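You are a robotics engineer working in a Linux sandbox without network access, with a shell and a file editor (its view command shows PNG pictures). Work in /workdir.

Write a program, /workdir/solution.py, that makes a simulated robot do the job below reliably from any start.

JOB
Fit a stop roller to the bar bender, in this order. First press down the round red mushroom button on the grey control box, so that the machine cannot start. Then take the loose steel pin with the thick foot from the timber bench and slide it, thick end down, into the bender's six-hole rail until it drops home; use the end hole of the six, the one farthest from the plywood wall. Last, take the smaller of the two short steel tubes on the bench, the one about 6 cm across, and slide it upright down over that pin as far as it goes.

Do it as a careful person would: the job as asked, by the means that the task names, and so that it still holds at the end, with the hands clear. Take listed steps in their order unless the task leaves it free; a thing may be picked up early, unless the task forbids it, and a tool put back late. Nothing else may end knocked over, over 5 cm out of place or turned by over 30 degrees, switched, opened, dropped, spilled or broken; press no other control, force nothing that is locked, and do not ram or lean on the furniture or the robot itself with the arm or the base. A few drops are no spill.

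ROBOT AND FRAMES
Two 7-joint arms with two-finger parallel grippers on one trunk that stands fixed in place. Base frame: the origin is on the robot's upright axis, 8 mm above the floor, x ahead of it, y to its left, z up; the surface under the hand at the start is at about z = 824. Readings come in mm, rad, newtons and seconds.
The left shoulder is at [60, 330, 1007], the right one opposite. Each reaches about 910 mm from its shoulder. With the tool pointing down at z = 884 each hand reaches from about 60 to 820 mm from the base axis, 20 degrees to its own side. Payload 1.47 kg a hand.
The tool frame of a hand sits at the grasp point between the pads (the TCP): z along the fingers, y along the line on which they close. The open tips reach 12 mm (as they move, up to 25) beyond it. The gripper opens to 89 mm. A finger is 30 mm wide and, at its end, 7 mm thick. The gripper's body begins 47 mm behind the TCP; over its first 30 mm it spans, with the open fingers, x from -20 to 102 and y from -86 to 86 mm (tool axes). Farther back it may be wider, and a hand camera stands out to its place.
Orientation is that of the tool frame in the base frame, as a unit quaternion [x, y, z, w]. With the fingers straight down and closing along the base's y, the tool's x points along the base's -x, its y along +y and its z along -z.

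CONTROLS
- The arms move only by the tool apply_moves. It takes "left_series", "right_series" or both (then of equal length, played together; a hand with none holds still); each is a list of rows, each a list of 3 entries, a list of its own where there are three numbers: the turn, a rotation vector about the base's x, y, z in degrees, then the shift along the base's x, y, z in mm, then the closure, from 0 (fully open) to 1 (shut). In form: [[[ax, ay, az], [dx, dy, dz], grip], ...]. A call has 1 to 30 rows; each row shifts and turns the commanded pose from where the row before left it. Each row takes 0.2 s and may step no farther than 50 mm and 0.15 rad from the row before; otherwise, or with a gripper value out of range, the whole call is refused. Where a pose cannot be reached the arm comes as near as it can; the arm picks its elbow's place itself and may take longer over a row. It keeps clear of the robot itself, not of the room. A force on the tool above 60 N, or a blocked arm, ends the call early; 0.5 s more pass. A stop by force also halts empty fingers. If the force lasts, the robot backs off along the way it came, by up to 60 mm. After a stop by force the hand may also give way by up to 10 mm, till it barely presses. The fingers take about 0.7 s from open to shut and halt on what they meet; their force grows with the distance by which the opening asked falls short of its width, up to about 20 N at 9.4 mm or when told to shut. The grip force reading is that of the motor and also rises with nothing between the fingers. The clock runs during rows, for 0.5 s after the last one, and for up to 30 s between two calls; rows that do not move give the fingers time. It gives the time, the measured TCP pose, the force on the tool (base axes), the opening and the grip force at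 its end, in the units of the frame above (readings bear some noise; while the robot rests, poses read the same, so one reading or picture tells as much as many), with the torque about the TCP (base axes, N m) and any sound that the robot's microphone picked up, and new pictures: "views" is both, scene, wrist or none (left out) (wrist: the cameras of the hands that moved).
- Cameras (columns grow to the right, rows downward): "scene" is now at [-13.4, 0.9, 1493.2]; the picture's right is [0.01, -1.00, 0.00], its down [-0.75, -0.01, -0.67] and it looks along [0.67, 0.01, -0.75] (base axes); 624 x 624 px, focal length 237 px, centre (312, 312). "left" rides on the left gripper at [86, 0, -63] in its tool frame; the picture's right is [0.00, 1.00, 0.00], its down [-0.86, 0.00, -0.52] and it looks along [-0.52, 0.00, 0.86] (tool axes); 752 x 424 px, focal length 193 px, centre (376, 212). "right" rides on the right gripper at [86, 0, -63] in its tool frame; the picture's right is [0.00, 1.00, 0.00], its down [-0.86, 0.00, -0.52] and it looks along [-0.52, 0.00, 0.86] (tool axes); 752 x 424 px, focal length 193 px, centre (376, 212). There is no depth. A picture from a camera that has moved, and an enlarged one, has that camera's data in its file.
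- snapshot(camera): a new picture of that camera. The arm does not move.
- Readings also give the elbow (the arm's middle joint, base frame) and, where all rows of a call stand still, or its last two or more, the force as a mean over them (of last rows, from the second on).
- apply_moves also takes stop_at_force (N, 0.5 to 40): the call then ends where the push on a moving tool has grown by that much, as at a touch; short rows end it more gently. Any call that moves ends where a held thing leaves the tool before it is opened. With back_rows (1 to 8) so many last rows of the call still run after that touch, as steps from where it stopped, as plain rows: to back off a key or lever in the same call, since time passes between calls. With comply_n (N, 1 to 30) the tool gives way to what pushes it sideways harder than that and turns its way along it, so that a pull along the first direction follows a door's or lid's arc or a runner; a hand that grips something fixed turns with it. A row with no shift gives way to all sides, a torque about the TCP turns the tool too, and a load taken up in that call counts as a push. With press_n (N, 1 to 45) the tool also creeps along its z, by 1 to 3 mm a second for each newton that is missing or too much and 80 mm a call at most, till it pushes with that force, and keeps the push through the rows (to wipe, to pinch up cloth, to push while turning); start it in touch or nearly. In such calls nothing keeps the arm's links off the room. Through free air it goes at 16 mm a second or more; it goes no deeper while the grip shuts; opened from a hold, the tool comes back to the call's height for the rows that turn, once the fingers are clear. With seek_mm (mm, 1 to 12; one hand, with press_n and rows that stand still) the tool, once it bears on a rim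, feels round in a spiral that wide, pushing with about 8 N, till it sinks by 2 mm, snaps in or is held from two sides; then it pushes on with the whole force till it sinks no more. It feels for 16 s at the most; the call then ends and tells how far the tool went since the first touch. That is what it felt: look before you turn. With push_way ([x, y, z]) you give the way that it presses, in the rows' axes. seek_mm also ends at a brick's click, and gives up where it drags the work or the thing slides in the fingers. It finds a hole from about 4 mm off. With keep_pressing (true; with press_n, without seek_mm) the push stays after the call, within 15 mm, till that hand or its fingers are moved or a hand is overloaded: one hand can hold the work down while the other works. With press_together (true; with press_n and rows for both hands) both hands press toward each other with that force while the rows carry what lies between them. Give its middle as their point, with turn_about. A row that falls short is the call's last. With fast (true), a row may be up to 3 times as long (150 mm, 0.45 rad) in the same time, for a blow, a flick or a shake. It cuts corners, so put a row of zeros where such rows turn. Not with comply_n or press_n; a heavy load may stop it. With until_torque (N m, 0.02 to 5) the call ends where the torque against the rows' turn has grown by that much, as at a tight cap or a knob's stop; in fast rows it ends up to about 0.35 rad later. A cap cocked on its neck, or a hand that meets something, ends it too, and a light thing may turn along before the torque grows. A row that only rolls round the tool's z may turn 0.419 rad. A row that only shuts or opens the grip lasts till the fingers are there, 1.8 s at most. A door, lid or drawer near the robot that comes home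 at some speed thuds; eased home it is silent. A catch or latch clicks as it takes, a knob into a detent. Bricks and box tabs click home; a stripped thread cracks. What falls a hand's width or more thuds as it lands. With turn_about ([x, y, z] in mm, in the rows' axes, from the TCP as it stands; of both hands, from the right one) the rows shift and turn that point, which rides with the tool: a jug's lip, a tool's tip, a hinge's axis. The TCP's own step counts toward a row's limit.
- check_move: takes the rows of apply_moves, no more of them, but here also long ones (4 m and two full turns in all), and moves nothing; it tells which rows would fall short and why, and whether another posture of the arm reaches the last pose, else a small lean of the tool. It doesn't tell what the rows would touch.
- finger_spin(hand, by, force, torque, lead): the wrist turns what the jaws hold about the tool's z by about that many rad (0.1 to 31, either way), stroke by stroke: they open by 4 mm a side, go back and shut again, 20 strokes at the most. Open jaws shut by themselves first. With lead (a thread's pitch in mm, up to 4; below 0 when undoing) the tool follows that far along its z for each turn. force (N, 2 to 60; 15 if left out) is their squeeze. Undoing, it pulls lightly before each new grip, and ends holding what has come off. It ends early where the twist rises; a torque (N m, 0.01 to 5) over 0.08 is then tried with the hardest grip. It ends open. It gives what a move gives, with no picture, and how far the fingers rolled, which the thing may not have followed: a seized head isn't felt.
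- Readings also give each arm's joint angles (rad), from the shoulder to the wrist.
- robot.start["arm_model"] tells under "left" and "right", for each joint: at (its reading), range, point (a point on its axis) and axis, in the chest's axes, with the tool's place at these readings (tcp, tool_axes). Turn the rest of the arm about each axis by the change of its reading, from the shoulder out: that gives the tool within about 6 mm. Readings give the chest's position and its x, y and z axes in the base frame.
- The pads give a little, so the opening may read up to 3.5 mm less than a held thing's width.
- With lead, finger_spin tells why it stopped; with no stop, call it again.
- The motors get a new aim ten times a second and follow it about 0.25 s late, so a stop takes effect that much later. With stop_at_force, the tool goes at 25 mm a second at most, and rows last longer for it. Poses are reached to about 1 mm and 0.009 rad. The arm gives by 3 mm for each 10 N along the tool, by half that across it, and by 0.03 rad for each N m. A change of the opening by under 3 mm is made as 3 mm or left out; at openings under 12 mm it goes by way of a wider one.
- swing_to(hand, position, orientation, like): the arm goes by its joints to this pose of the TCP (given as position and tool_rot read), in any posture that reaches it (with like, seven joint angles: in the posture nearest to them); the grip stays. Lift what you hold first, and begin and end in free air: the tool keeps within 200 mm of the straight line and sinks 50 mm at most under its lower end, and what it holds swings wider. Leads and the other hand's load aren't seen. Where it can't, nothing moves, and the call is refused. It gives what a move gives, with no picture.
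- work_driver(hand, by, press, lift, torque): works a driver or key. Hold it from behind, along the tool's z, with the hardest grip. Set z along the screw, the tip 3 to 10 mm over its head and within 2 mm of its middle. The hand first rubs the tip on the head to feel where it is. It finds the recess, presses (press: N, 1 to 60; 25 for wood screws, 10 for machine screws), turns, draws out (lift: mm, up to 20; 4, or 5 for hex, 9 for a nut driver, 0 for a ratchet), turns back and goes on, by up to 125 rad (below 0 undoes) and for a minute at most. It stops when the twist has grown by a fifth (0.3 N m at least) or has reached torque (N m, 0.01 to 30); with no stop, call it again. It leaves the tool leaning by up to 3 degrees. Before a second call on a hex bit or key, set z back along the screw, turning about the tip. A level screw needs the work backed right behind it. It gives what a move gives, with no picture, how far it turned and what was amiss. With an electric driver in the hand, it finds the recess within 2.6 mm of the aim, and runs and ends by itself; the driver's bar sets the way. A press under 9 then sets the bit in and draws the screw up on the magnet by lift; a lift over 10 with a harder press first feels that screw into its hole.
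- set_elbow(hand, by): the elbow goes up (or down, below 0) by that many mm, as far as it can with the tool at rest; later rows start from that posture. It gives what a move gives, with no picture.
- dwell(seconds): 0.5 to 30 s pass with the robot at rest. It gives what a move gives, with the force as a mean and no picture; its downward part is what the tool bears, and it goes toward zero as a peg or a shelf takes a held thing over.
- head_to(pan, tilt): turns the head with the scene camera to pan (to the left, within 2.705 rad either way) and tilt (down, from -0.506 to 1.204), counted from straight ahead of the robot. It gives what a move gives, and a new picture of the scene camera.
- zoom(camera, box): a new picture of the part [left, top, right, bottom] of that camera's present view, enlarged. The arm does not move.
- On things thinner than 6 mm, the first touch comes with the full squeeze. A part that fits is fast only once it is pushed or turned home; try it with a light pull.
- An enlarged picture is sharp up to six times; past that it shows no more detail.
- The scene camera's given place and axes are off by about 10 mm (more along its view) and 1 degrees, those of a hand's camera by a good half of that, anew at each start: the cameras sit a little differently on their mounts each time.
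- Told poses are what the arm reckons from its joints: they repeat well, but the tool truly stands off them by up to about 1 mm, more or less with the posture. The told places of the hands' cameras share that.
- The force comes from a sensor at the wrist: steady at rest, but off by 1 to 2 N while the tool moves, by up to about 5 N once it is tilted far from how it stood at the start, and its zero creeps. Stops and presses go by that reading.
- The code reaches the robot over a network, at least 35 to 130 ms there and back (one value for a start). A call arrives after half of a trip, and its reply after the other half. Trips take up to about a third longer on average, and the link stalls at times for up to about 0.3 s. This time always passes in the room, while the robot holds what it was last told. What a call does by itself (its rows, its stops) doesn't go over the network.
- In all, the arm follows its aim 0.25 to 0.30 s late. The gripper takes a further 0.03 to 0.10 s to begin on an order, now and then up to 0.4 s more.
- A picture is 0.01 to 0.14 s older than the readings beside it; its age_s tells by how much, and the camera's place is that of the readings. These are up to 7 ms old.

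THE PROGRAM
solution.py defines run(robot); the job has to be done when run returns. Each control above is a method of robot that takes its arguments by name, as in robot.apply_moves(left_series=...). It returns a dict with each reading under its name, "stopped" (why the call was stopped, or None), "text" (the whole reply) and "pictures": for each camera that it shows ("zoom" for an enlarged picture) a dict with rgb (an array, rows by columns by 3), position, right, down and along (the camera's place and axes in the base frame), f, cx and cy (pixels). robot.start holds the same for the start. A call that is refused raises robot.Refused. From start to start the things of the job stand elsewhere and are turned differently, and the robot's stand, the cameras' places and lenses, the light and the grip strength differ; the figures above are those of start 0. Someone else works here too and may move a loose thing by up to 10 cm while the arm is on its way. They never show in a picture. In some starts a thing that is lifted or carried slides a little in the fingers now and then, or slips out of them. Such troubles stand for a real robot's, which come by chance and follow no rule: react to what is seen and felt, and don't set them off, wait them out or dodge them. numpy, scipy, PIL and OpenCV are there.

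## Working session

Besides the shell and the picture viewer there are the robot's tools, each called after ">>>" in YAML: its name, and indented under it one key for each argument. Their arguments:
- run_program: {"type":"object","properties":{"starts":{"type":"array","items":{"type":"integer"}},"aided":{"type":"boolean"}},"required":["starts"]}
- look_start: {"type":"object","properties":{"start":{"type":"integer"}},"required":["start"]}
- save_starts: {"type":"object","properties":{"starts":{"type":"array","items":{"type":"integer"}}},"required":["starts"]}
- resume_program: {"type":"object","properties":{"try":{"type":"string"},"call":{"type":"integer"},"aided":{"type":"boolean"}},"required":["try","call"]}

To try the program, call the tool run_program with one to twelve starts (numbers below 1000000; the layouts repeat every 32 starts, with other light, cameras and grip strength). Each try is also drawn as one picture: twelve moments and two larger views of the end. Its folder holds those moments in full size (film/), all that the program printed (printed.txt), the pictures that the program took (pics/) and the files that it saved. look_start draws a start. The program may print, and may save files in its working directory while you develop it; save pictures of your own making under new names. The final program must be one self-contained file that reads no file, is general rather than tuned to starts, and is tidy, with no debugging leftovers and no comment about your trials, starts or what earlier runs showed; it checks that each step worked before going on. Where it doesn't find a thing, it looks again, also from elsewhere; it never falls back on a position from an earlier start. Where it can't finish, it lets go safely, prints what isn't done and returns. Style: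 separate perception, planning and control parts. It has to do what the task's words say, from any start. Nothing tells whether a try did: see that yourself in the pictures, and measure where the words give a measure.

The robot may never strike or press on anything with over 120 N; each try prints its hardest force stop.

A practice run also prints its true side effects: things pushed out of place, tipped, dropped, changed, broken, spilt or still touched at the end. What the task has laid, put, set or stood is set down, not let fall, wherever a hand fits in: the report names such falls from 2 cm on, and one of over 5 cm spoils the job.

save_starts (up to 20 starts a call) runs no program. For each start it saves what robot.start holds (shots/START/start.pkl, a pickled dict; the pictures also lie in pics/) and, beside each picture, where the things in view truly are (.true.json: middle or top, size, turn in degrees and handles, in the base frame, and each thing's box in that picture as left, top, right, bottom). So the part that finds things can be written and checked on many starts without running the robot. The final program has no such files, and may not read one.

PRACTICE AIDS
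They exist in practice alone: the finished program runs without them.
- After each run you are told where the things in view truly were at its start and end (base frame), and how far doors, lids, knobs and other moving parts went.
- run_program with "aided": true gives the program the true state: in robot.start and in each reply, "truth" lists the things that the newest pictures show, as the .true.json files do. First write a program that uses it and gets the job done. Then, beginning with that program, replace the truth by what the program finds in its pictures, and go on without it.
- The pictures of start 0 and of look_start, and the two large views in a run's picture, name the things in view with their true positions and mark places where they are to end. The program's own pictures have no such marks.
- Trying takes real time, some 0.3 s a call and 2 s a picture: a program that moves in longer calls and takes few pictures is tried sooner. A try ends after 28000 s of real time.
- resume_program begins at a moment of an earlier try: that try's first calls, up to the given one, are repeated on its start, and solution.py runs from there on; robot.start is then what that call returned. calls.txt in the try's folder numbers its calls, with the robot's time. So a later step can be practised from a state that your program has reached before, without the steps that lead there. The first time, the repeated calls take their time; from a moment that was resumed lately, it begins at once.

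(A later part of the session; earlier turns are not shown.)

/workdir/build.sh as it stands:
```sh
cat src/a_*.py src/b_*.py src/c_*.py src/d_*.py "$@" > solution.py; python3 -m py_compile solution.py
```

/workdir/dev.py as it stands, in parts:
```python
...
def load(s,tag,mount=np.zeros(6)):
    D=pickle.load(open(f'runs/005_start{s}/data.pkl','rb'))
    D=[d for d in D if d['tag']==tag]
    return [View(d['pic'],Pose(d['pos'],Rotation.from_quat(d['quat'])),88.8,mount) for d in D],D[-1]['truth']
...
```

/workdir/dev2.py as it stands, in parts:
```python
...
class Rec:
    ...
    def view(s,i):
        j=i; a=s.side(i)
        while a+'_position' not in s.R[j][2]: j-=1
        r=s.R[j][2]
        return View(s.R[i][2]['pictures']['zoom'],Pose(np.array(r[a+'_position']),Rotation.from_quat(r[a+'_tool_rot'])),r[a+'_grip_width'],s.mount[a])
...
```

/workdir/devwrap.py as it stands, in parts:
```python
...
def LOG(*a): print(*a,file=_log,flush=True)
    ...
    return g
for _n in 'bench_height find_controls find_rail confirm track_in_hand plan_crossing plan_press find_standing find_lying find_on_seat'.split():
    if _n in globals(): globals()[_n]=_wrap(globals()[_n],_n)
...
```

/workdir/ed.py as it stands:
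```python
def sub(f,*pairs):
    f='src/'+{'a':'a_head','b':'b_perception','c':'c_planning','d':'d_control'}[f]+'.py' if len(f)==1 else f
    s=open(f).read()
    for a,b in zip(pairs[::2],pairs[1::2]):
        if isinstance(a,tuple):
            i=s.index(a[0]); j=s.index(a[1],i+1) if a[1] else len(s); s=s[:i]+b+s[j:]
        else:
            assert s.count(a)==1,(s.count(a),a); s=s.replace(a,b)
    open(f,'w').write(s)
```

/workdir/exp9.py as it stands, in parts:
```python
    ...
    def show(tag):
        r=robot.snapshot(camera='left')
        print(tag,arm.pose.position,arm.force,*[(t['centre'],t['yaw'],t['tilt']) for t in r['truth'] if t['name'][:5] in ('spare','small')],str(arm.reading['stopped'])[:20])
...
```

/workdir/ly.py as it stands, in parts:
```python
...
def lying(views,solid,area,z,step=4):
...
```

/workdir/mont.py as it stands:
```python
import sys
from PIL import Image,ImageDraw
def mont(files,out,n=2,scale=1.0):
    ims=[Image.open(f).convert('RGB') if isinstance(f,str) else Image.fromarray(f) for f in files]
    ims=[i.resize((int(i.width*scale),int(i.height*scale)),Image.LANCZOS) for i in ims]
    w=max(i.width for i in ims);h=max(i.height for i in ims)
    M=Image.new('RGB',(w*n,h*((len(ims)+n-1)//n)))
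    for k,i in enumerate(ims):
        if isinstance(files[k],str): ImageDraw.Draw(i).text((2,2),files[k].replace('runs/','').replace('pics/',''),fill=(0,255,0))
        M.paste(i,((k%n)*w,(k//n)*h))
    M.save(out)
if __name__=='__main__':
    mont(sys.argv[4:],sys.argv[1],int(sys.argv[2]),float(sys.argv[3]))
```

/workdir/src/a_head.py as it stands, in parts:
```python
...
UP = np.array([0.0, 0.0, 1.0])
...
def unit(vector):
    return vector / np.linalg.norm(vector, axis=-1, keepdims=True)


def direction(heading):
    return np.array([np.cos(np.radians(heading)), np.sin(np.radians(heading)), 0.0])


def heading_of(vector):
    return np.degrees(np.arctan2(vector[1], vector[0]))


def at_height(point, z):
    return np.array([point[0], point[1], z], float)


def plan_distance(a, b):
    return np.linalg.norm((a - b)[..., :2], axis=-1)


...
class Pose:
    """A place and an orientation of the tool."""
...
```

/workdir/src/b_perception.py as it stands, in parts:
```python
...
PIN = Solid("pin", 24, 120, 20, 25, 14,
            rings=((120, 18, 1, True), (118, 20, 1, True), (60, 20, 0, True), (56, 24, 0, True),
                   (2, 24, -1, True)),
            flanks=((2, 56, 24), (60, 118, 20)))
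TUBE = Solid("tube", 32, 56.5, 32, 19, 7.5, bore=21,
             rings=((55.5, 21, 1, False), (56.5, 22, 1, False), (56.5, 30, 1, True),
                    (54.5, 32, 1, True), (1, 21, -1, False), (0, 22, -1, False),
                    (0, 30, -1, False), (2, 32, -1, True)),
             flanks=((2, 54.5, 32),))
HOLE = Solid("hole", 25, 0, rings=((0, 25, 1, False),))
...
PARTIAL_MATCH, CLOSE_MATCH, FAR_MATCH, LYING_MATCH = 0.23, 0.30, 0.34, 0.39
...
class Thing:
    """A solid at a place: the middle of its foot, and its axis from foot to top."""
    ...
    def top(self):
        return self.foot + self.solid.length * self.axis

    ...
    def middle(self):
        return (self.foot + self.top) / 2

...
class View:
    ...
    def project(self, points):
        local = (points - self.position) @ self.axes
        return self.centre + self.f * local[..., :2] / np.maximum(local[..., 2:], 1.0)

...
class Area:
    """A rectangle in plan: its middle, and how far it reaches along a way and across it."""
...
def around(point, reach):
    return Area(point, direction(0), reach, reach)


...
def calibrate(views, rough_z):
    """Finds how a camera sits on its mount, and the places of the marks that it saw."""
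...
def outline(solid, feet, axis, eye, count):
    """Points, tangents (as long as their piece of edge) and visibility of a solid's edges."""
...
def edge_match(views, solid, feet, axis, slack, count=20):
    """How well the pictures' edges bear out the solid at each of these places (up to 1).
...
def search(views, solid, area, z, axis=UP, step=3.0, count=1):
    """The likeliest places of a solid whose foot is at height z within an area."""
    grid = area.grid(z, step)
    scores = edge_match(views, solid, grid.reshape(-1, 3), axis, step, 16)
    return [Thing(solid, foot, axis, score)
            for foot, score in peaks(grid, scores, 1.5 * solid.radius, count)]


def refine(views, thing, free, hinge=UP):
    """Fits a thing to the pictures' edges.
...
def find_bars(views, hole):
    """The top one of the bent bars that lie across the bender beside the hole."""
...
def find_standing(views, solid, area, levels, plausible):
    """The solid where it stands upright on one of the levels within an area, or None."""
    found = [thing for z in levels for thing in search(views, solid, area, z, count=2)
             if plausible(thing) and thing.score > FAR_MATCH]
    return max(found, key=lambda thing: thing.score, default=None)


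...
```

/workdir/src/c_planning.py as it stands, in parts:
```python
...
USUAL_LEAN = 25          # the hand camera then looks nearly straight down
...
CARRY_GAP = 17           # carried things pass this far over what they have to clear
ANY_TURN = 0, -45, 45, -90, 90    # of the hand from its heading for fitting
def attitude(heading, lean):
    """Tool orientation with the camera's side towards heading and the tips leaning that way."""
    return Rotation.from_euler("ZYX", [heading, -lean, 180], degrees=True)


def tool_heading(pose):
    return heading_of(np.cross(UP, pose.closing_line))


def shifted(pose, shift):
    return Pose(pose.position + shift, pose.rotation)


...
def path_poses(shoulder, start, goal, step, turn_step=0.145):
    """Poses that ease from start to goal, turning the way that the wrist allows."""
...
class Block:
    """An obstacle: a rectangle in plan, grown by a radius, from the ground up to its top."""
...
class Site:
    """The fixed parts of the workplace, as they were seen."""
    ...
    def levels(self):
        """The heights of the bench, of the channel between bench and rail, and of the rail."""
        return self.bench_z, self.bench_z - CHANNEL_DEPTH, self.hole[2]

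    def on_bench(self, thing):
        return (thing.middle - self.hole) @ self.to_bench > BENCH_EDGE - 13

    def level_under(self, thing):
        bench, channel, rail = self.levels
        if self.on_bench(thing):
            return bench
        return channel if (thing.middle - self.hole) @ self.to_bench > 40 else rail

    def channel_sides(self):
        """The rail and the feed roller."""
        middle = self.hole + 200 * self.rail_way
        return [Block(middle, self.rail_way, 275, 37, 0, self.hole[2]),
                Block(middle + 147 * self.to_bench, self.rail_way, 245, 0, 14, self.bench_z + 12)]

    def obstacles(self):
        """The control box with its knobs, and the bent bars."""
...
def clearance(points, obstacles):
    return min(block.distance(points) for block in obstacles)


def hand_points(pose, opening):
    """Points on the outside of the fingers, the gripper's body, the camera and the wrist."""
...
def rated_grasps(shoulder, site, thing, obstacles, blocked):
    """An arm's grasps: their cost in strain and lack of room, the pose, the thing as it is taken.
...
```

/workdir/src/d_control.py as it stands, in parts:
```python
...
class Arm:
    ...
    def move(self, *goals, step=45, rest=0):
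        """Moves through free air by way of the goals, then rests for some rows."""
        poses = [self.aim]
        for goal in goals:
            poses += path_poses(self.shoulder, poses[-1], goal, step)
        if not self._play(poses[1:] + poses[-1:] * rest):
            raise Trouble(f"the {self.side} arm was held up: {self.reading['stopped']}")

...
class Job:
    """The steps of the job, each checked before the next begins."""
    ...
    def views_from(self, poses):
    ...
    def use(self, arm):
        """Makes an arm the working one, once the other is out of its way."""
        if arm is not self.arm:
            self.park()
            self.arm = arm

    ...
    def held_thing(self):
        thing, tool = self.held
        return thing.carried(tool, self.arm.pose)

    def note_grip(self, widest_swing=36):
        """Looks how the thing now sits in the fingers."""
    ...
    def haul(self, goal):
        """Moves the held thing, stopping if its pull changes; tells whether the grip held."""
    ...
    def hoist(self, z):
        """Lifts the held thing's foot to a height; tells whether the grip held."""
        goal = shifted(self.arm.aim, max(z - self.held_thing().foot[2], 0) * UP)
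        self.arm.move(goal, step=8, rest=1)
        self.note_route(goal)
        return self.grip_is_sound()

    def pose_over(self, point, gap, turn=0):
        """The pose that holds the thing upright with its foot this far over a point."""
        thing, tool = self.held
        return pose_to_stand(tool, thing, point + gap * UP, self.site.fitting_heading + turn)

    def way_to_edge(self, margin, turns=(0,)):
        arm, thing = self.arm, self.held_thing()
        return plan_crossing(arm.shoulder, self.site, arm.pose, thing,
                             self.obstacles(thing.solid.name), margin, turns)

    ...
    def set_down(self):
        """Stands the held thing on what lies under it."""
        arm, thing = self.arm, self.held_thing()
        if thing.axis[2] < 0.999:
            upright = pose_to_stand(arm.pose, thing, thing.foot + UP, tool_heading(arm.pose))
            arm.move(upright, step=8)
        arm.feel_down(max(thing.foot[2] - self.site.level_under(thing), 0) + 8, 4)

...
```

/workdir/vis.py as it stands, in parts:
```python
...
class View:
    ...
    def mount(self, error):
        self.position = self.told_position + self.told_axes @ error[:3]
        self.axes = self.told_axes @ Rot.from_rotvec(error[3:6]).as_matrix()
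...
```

View /workdir/runs/049_start177/film.png

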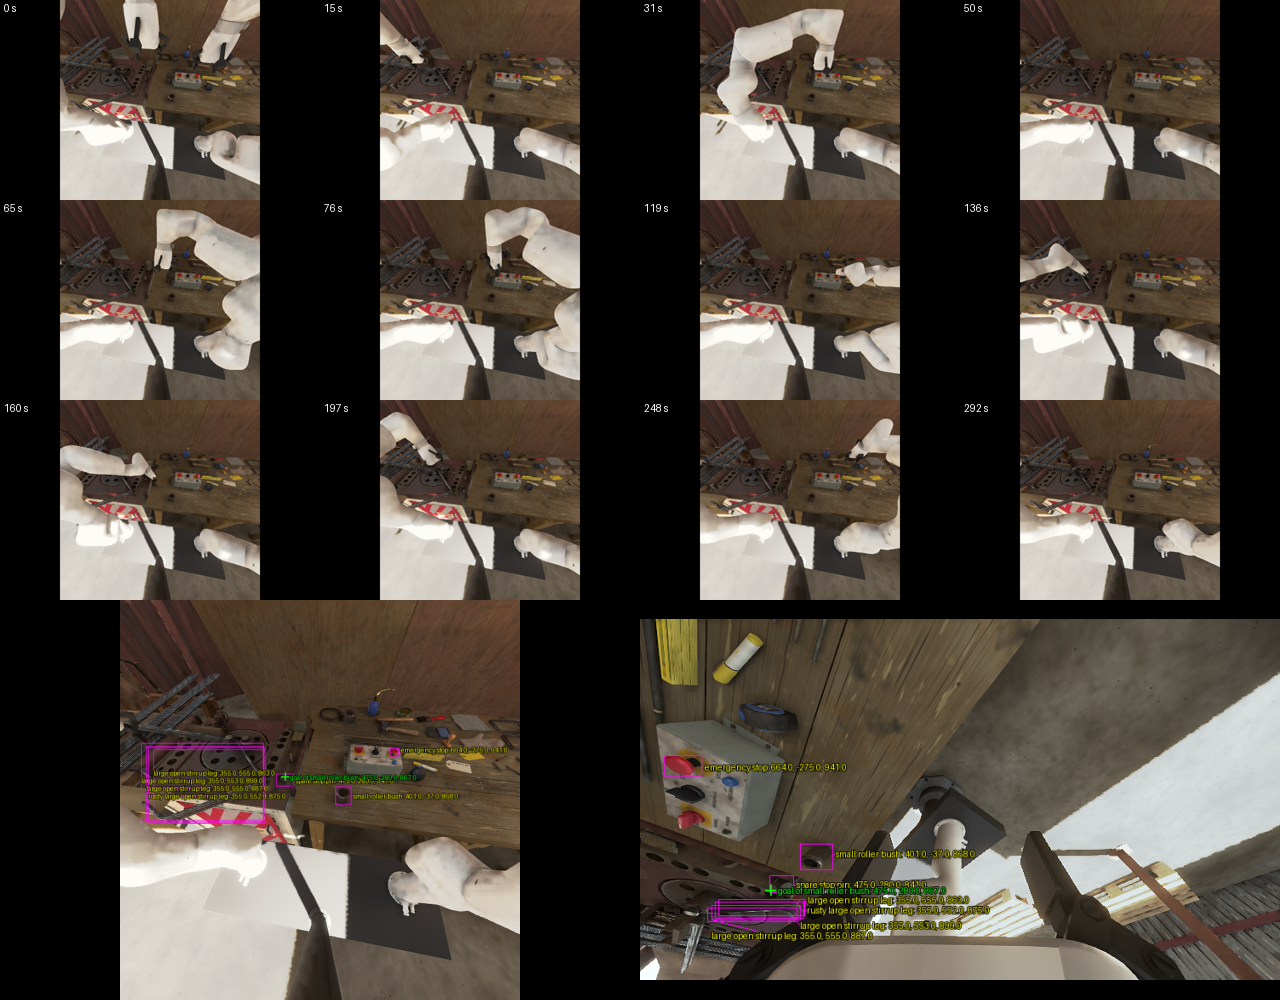

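```bash
cd /workdir && cat > t12.py <<'EOF'
from dev2 import *
from mont import mont
r=Rec('049_start177')
for side in r.mount: r.mount[side],_=calibrate([r.view(i) for i in r.zs[:14] if r.side(i)==side],824)
pickle.dump(r.mount,open('runs/049_start177/mount.pkl','wb'))
ims=[]
for i in (64,66,68,70,72,80):
    v=r.view(i); p=v.project(np.array([475.,280,841])).astype(int); print(i,p,v.position)
    im=np.pad(v.rgb,((200,200),(200,200),(0,0)))[p[1]+200-70:p[1]+200+70,p[0]+200-70:p[0]+200+70]
    if im.shape[:2]==(140,140): ims.append(cv2.resize(np.clip(255*(im/255.)**0.6,0,255).astype(np.uint8),None,fx=3,fy=3,interpolation=cv2.INTER_CUBIC))
mont(ims,'m177.png',3)
vs=[r.view(i) for i in (68,70,72)]
for z in (839.9,791.9,781,857):
    print(z,[(t.foot,round(t.score,2)) for t in search(vs,PIN,around(np.array([494.,363,0]),180),z,count=3)])
EOF
python3 t12.py
```

```text
64 [408  -5] [ 570.6  384.3 1134.8]
66 [527  -7] [ 528.5  341.2 1135.2]
68 [424 208] [ 546.4  313.6 1132.4]
70 [471 137] [ 514.9  430.6 1131.9]
72 [387 135] [ 429.5  345.1 1132.4]
80 [340 147] [ 430.6  341.  1190.9]
839.9 [(array([548. , 519. , 839.9]), np.float64(0.21)), (array([587. , 492. , 839.9]), np.float64(0.19)), (array([566. , 183. , 839.9]), np.float64(0.19))]
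791.9 [(array([491. , 378. , 791.9]), np.float64(0.23)), (array([551. , 378. , 791.9]), np.float64(0.22)), (array([602. , 519. , 791.9]), np.float64(0.22))]
781 [(array([491., 381., 781.]), np.float64(0.27)), (array([545., 384., 781.]), np.float64(0.25)), (array([602., 522., 781.]), np.float64(0.24))]
857 [(array([539., 507., 857.]), np.float64(0.21)), (array([590., 495., 857.]), np.float64(0.21)), (array([569., 537., 857.]), np.float64(0.19))]
```

View /workdir/m177.png

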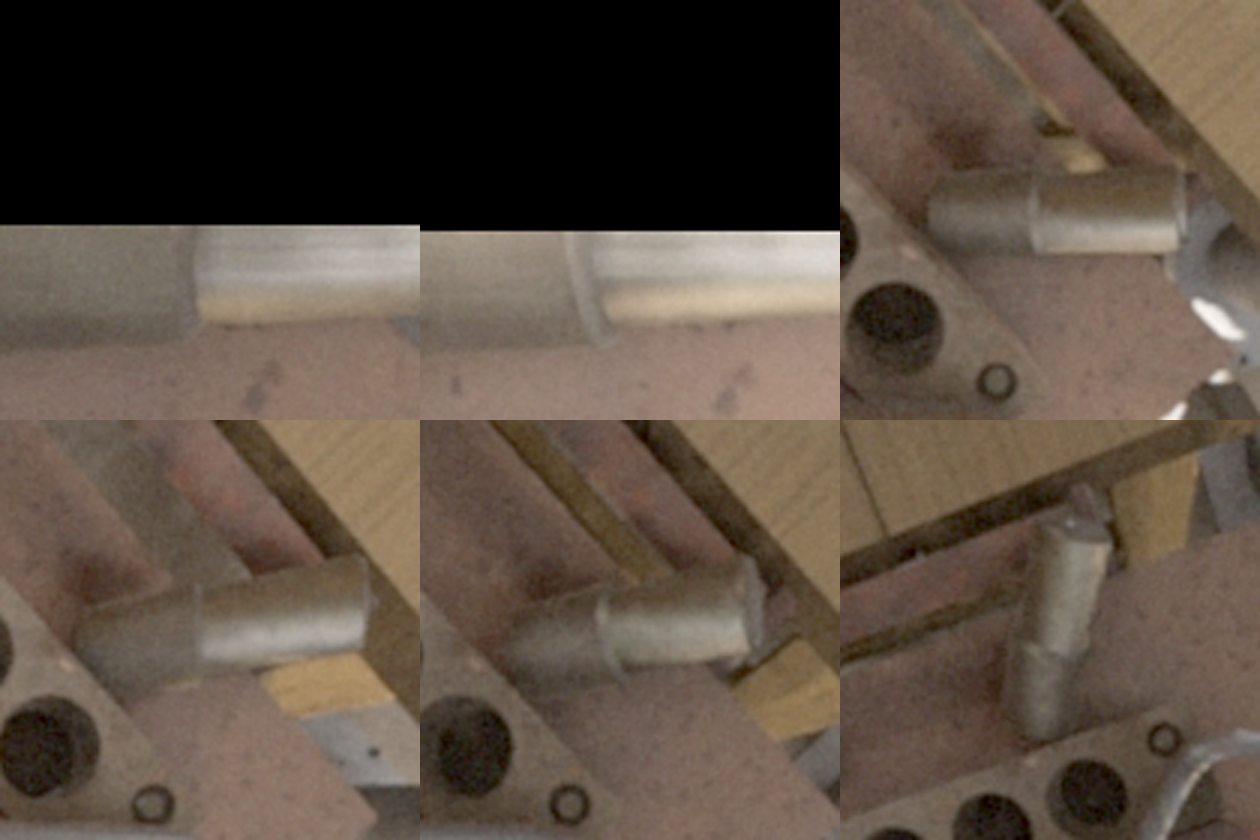

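```bash
cd /workdir && cat exp5.py; grep -l "left the tool" runs/0[3-4]*/log.txt | while read f; do echo $f $(grep -m2 "left the tool" $f | cut -c1-60); done; python3 - <<'EOF'
import pickle
R=pickle.load(open('/workdir/runs/041_start19/rec.pkl','rb'))
for n,k,r in R:
    t=[t for t in r.get('truth') or [] if 'stop pin' in t['name']]
    if t: print(t[0]); break
EOF
```

```text
# sabotage: lay the thing down / drop it in the channel / on the rail on the first carry
_carry=Job.carry; _done=set()
def carry(self,seat):
    arm,t=self.left,self.held_thing(); n=t.solid.name
    if n in _done: return _carry(self,seat)
    _done.add(n)
    rng=np.random.default_rng(int(abs(t.foot[0]*1000+t.foot[1]*77)))
    mode=MODES[rng.integers(len(MODES))]; print('SABOTAGE',n,mode); LOG('  SABOTAGE',n,mode)
    if mode=='lay':
        p=at_height(self.site.hole+rng.uniform(290,340)*self.site.to_bench+rng.uniform(-40,10)*self.site.rail_way,self.site.bench_z)
        o=self.things['tube'].foot
        if n=='pin' and plan_distance(p,o)<160: p=o+160*unit(p-o)
        h=rng.uniform(-170,120)
        arm.move(shifted(arm.aim,80*UP),Pose(at_height(p,arm.aim.position[2]+80),attitude(h,25)),step=20)
        if n=='tube': arm.move(Pose(p+60*UP,attitude(h,-38)),step=15); arm.feel_down(25,3)
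        else:
            arm.move(Pose(p+100*UP,attitude(h,25)),step=15); arm.feel_down(15,3)
            e=p-24*direction(h); s=arm.aim
            R=lambda a: Rotation.from_rotvec(np.radians(a)*direction(h+90))
            arm.move(*[Pose(e+R(a).apply(s.position-e),R(a)*s.rotation) for a in (15,30,45,55)],step=15)
        arm.move_fingers(89); arm.move(shifted(arm.aim,30*UP))
        raise Slipped
    z,edge=self.way_to_edge(37); self.hoist(z); self.haul(edge); self.hoist(self.site.hole[2]+CARRY_GAP)
    out={'channel':85,'rail':15,'seat':0}[mode]
    if mode=='seat':
        arm.move(self.pose_over(seat.mouth+90*self.site.to_bench,17),self.pose_over(seat.mouth,17),rest=2)
    else: arm.move(self.pose_over(self.site.hole+out*self.site.to_bench+(178 if mode=='rail' else 20)*self.site.rail_way,17),rest=2)
    arm.move_fingers(89); raise Slipped
Job.carry=carry
MODES=['lay']
runs/048_start186/log.txt 127 291.6 l [579.1, 143.0, 953.9] F [0.6, -0.2, -0.3] w 0.0
runs/049_start177/log.txt 60 166.0 l [494.0, 363.0, 970.0] F [-0.5, 0.0, 0.0] w 0.0 s
{'name': 'spare stop pin', 'centre': [303.0, -319.0, 890.0], 'size': [48.0, 48.0, 120.0], 'yaw': -163.0, 'tilt': 0, 'foot_top_z': [830.0, 950.0]}
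```

```bash
cd /workdir && cp -r src src_bak_049 && python3 - <<'EOF'
from ed import sub
sub('b',
"""    @property
    def stands(self):
        return self.axis[2] > 0.7
""", """    @property
    def tilt(self):
        return np.degrees(np.arccos(np.clip(self.axis[2], -1, 1)))

    @property
    def stands(self):
        return self.tilt < 7
""",
"""    free names what may change: x, y, z (place), a (turn about the hinge), r, l (size).
""", """    free names what may change: x, y, z (place), a, b (turn about the hinge, and towards
    it), r, l (size).
""",
"""dict.fromkeys("xyzarl", 0.0)""", """dict.fromkeys("xyzabrl", 0.0)""",
"""        axis = unit(thing.axis + 2 * d["a"] * np.cross(hinge, thing.axis) / length)
""", """        aside = np.cross(hinge, thing.axis) + 1e-9
        turn = d["a"] * unit(aside) + d["b"] * np.cross(thing.axis, unit(aside))
        axis = unit(thing.axis + 2 * turn / length)
""",
"""def confirm(view, thing, reach, least):
""", '''def find_leaning(views, solid, area, levels):
    """The solid where it lies at any slope with its foot on one of the levels, or None."""
    rough = []
    for z, tilt in itertools.product(levels, np.radians(range(15, 106, 15))):
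        for heading in np.linspace(0, 360, round(24 * np.sin(tilt)), endpoint=False):
            axis = np.sin(tilt) * direction(heading) + np.cos(tilt) * UP
            rough += search(views, solid, area, z + solid.radius * np.sin(tilt), axis, 5)
    rough.sort(key=lambda thing: -thing.score)
    best = max((refine(views, thing, "xyzab") for thing in rough[:12]),
               key=lambda thing: thing.score)
    best = refine(views, best, "xyzab")
    return best if best.score > LYING_MATCH else None


def confirm(view, thing, reach, least):
''')
sub('c',
"""    return Block(thing.middle, unit(at_height(thing.axis, 0)), solid.length / 2, 0, solid.radius,
                 thing.middle[2] + solid.radius)
""", """    return Block(thing.middle, unit(at_height(thing.axis, 0)), solid.length / 2, 0, solid.radius,
                 thing.top[2] + solid.radius)
""",
"""    @property
    def fitting_heading(self):
""", '''    @property
    def crossing_area(self):
        """Where a thing may come down between the bench and the hole."""
        return Area(self.hole + 65 * self.to_bench + 40 * self.rail_way, self.rail_way, 150, 110)

    @property
    def fitting_heading(self):
''',
("    ways = [(0, thing, 0, -25)]\n", "\n\ndef rated_grasps"),
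"""    if thing.solid.bore:
        ends = [(thing, 25), (replace(thing, foot=thing.top, axis=-thing.axis), 25)]
        least, most = 5, 70
    else:
        ends = [(thing, 25), (thing, 40)]
        least, most = -36, 91
    grasps = []
    for (taken, depth), sense, lean in itertools.product(ends, (1, -1), range(-25, 56, 16)):
        righted = lean + sense * taken.tilt
        if least <= righted <= most:
            raised = (32 - taken.solid.radius) * np.sin(np.radians(taken.tilt))
            pose = Pose(taken.top - depth * taken.axis + raised * UP,
                        attitude(heading_of(sense * taken.axis), lean))
            grasps.append((0.3 * abs(righted - USUAL_LEAN) + depth - 25, pose, taken))
    return grasps
""",
"""    A lying thing is taken so that the hand can pitch it upright; either end of a tube will do
    for its top.
""", """    A fallen thing is taken so that the hand can pitch it upright, ending at a lean that clears
    the bench; either end of a tube will do for its top.
""")
sub('d',
"""        found = find_standing(views, last.solid, around(eye, 180), site.levels, plausible)
""", """        found = (find_standing(views, last.solid, around(eye, 180), site.levels, plausible)
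                 or find_leaning(views, last.solid, site.crossing_area, site.levels[1:]))
""",
("        lift = (thing.solid.length - 20) * (UP - 0.3 * thing.axis)\n", "        self.note_grip()\n        self.set_down()"),
"""        lift = (thing.solid.length - 20) * (UP - 0.3 * at_height(thing.axis, 0))
        arm.move(shifted(arm.aim, lift), step=8, rest=2)
        self.note_grip(90)
        _, spot = self.way_to_edge(100, ANY_TURN)
        lack = max(spot.position[2] + 25 - arm.aim.position[2], 0)
        arm.move(shifted(arm.aim, lack * UP), shifted(spot, 10 * UP), step=20, rest=2)
""",
'''The {name} lies on its side; standing it up.''', '''The {name} has fallen over; standing it up.''')
EOF
sed -i 's/find_standing find_lying/find_standing find_leaning find_lying/' devwrap.py
cat > t13.py <<'EOF'
from dev2 import *
r=Rec('049_start177'); r.mount=pickle.load(open('runs/049_start177/mount.pkl','rb'))
vs=[r.view(i) for i in (68,70,72)]
H=Thing(HOLE,np.array([488.,376,857.5]),UP)
site=Site(839.9,np.array([664.,-275,960]),direction(90),H.foot,direction(0),find_bars([r.view(i) for i in r.zs[:7]],H))
for solid in (PIN,TUBE):
    t0=time.process_time(); import dev2; dev2.LYING_MATCH=0
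    t=find_leaning(vs,solid,site.crossing_area,site.levels[1:]); print(t.middle,t.tilt,heading_of(t.axis),t.score,time.process_time()-t0)
    if solid is PIN:
        for c,p,k in sorted(rated_grasps(np.array([60,330,1007.]),site,t,site.obstacles()+site.channel_sides(),[]),key=lambda o:o[0])[:6]:
            print(round(c),p.position,round(tool_heading(p)),round(np.degrees(np.arcsin(p.rotation.apply([1,0,0])[2]))),clearance(hand_points(p,64),site.channel_sides()).round())
EOF
python3 t13.py
```

```text
[573.4 379.2 840.2] 86.55250430027388 -2.7259987860691766 0.42337304056595104 28.130089223
116 [608.3 377.6 850.3] -3 -9 0.0
131 [593.4 378.3 849.4] -3 -9 0.0
132 [593.4 378.3 849.4] -3 -25 0.0
[667.5 193.7 895.9] 69.40078886818722 -90.3604027856369 0.632148290439465 40.57611817600001
```

```bash
cd /workdir && cat > t14.py <<'EOF'
from dev2 import *
from mont import mont
r=Rec('049_start177'); r.mount=pickle.load(open('runs/049_start177/mount.pkl','rb'))
vs=[r.view(i) for i in (68,70,72)]
def mk(solid,mid,tilt,h):
    a=np.sin(np.radians(tilt))*direction(h)+np.cos(np.radians(tilt))*UP
    return Thing(solid,np.array(mid,float)-solid.length/2*a,a)
best=max((mk(PIN,(475,280,841),t,h) for t in range(30,91,5) for h in range(-130,-50,5)),key=lambda t:edge_match(vs,PIN,t.foot[None],t.axis,3)[0])
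print(best.foot,best.tilt,heading_of(best.axis),edge_match(vs,PIN,best.foot[None],best.axis,5,16))
t=refine(vs,best,'xyzab'); print(t.middle,t.foot,t.tilt,heading_of(t.axis),t.score)
ts=[t,mk(PIN,(573.4,379.2,840.2),86.5,-2.7),mk(TUBE,(667.5,193.7,895.9),69.4,-90.36)]
ims=[]
for v in vs:
    im=cv2.resize(np.clip(255*(v.rgb/255.)**0.6,0,255).astype(np.uint8),None,fx=2,fy=2,interpolation=cv2.INTER_CUBIC)
    for k,c in zip(ts,((0,255,0),(0,0,255),(255,255,0))):
        p,_,vis=outline(k.solid,k.foot[None],k.axis,v.position,24)
        for q in v.project(p)[0][vis[0]]: cv2.circle(im,tuple((2*q+.5).round().astype(int)),1,c,-1)
        print(round(edge_match([v],k.solid,k.foot[None],k.axis,1.,72)[0],2),round(edge_match([v],k.solid,k.foot[None],k.axis,5.,16)[0],2),end=' | ')
    print()
    ims.append(im[:560,400:1100])
mont(ims,'m177.png',2)
EOF
python3 t14.py
```

```text
[508.4 319.8 811. ] 59.99999999999999 -130.0 [0.3]
[476.1 281.3 841.6] [508.4 321.9 811.6] 60.00021818607158 -128.5197900264996 0.36220978107372676
0.38 0.28 | 0.42 0.37 | 0.69 0.61 | 
0.32 0.27 | 0.37 0.36 | 0.0 0.0 | 
0.38 0.28 | 0.47 0.41 | 0.0 0.0 | 
```

View /workdir/m177.png

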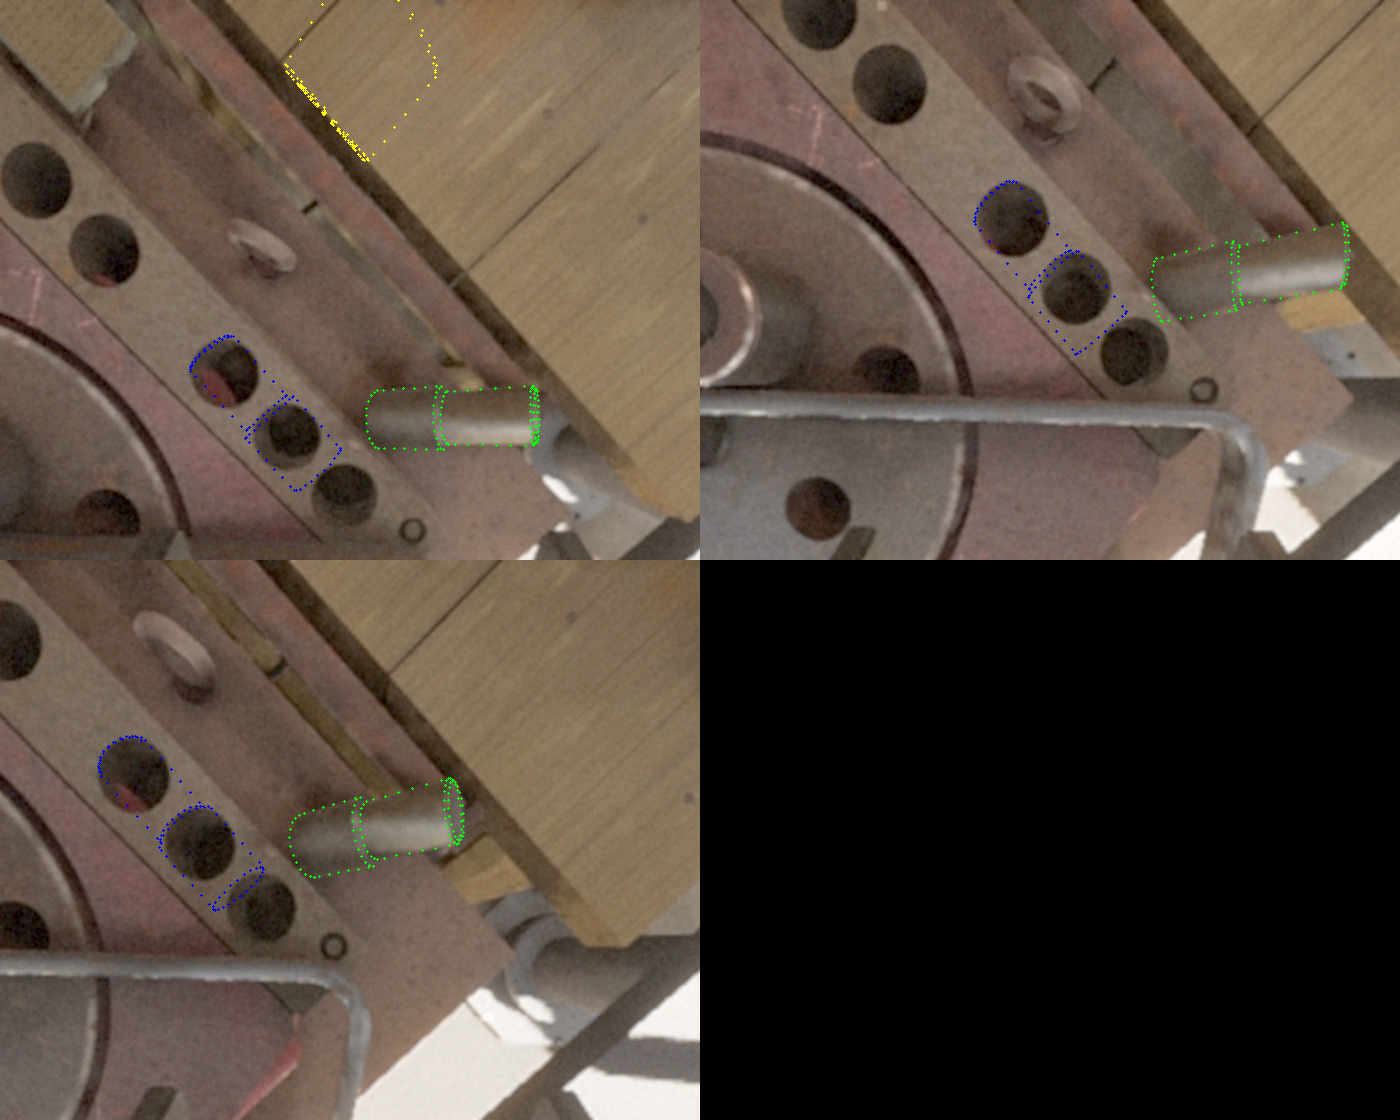

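```bash
cd /workdir && python3 - <<'EOF'
from ed import sub
sub('b',
("def find_leaning(", "def confirm(view"), '''def find_leaning(views, earlier, solid, area, levels, plausible):
    """The solid where it has come to lie, at any slope, on one of the levels, or None.

    Among machine parts only such edges count as the earlier views from there did not show.
    """
    def gain(thing, slack, count):
        return thing.score - edge_match(earlier, solid, thing.foot[None], thing.axis, slack, count)

    rough = []
    for z, tilt in itertools.product(levels, np.radians(range(15, 106, 15))):
        for heading in np.linspace(0, 360, round(24 * np.sin(tilt)), endpoint=False):
            axis = np.sin(tilt) * direction(heading) + np.cos(tilt) * UP
            rough += search(views, solid, area, z + solid.radius * np.sin(tilt), axis, 5, 6)
    rough = sorted(filter(plausible, rough), key=lambda thing: -gain(thing, 5, 16))
    best = max((refine(views, thing, "xyzab") for thing in rough[:12]),
               key=lambda thing: gain(thing, 1, 72))
    return best if gain(best, 1, 72) > NEW_MATCH else None


''',
"""# The least edge match that counts as seen: partly hidden, close by, from afar, lying.
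PARTIAL_MATCH, CLOSE_MATCH, FAR_MATCH, LYING_MATCH = 0.23, 0.30, 0.34, 0.39
""", """# The least edge match that counts as seen: as a change, partly hidden, close, far, lying.
NEW_MATCH, PARTIAL_MATCH, CLOSE_MATCH, FAR_MATCH, LYING_MATCH = 0.18, 0.23, 0.30, 0.34, 0.39
""")
sub('d',
"""                 or find_leaning(views, last.solid, site.crossing_area, site.levels[1:]))
""", """                 or self.search_crossing(last))
""",
"""    def relocate(self, name):
""", '''    def search_crossing(self, last):
        """A thing that may have come down between the bench and the hole, or None."""
        site, area = self.site, self.site.crossing_area
        if plan_distance(last.foot, area.middle) > 200:
            return None
        self.use(self.fitter)
        earlier = sorted(self.first_views[self.fitter],
                         key=lambda view: plan_distance(view.position, area.middle))[:5]
        views = self.views_from(view.tool for view in earlier)
        return find_leaning(views, earlier, last.solid, area, site.levels[1:], self.has_room)

    def relocate(self, name):
''',
("    def plausible(self, thing):", "    def search_crossing"), '''    def has_room(self, thing):
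        return clearance(thing.middle[None], self.obstacles(thing.solid.name)) > 10

    def plausible(self, thing):
        """Whether a thing could be where it seems to be: borne, and not inside anything else."""
        borne = (abs(thing.foot[2] - self.site.level_under(thing)) < 1 if thing.stands
                 else self.site.on_bench(thing))
        return borne and self.has_room(thing)

''',
"""        views, missing = {arm: [] for arm in self.arms}, None
""", """        views, missing = self.first_views, None
""",
"""        self.site = None
        self.things""", """        self.first_views = {arm: [] for arm in self.arms}
        self.site = None
        self.things""")
EOF
cat > exp11.py <<'EOF'

# test drops: open the fingers part of the way across the channel, once for each thing
_carry=Job.carry; _done=set()
def carry(self,seat):
    arm,t=self.arm,self.held_thing(); n=t.solid.name
    if n in _done or n not in WHICH: return _carry(self,seat)
    z,edge=self.way_to_edge(37)
    if not (self.hoist(z) and self.haul(edge) and self.hoist(self.site.hole[2]+CARRY_GAP)): return False
    _done.add(n)
    rng=np.random.default_rng(int(abs(t.foot[0]*1000+t.foot[1]*77)))
    over=self.pose_over(seat.mouth,CARRY_GAP); short=shifted(over,0.42*at_height(arm.aim.position-over.position,0))
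    poses=path_poses(arm.shoulder,arm.aim,short,35)+path_poses(arm.shoulder,short,over,35)
    k=rng.integers(2,len(poses)); print('DROP',n,k,len(poses)); LOG('  DROP',n,k,len(poses))
    rows=[]
    for i,p in enumerate(poses+poses[-1:]*3):
        rows.append([(p.rotation*arm.aim.rotation.inv()).as_rotvec(degrees=True).tolist(),(p.position-arm.aim.position).tolist(),1.0 if i<k else 1-(2*t.solid.grip_radius+8)/89]); arm.aim=p
    arm.reading=arm.robot.apply_moves(**{arm.side+'_series':rows}); arm.aim=arm.pose
    raise Slipped
Job.carry=carry
WHICH=['pin','tube']
EOF
sh build.sh devwrap.py exp11.py; awk 'length>100 {print FILENAME": "FNR}' src/*.py
```

```text
(no output)
```

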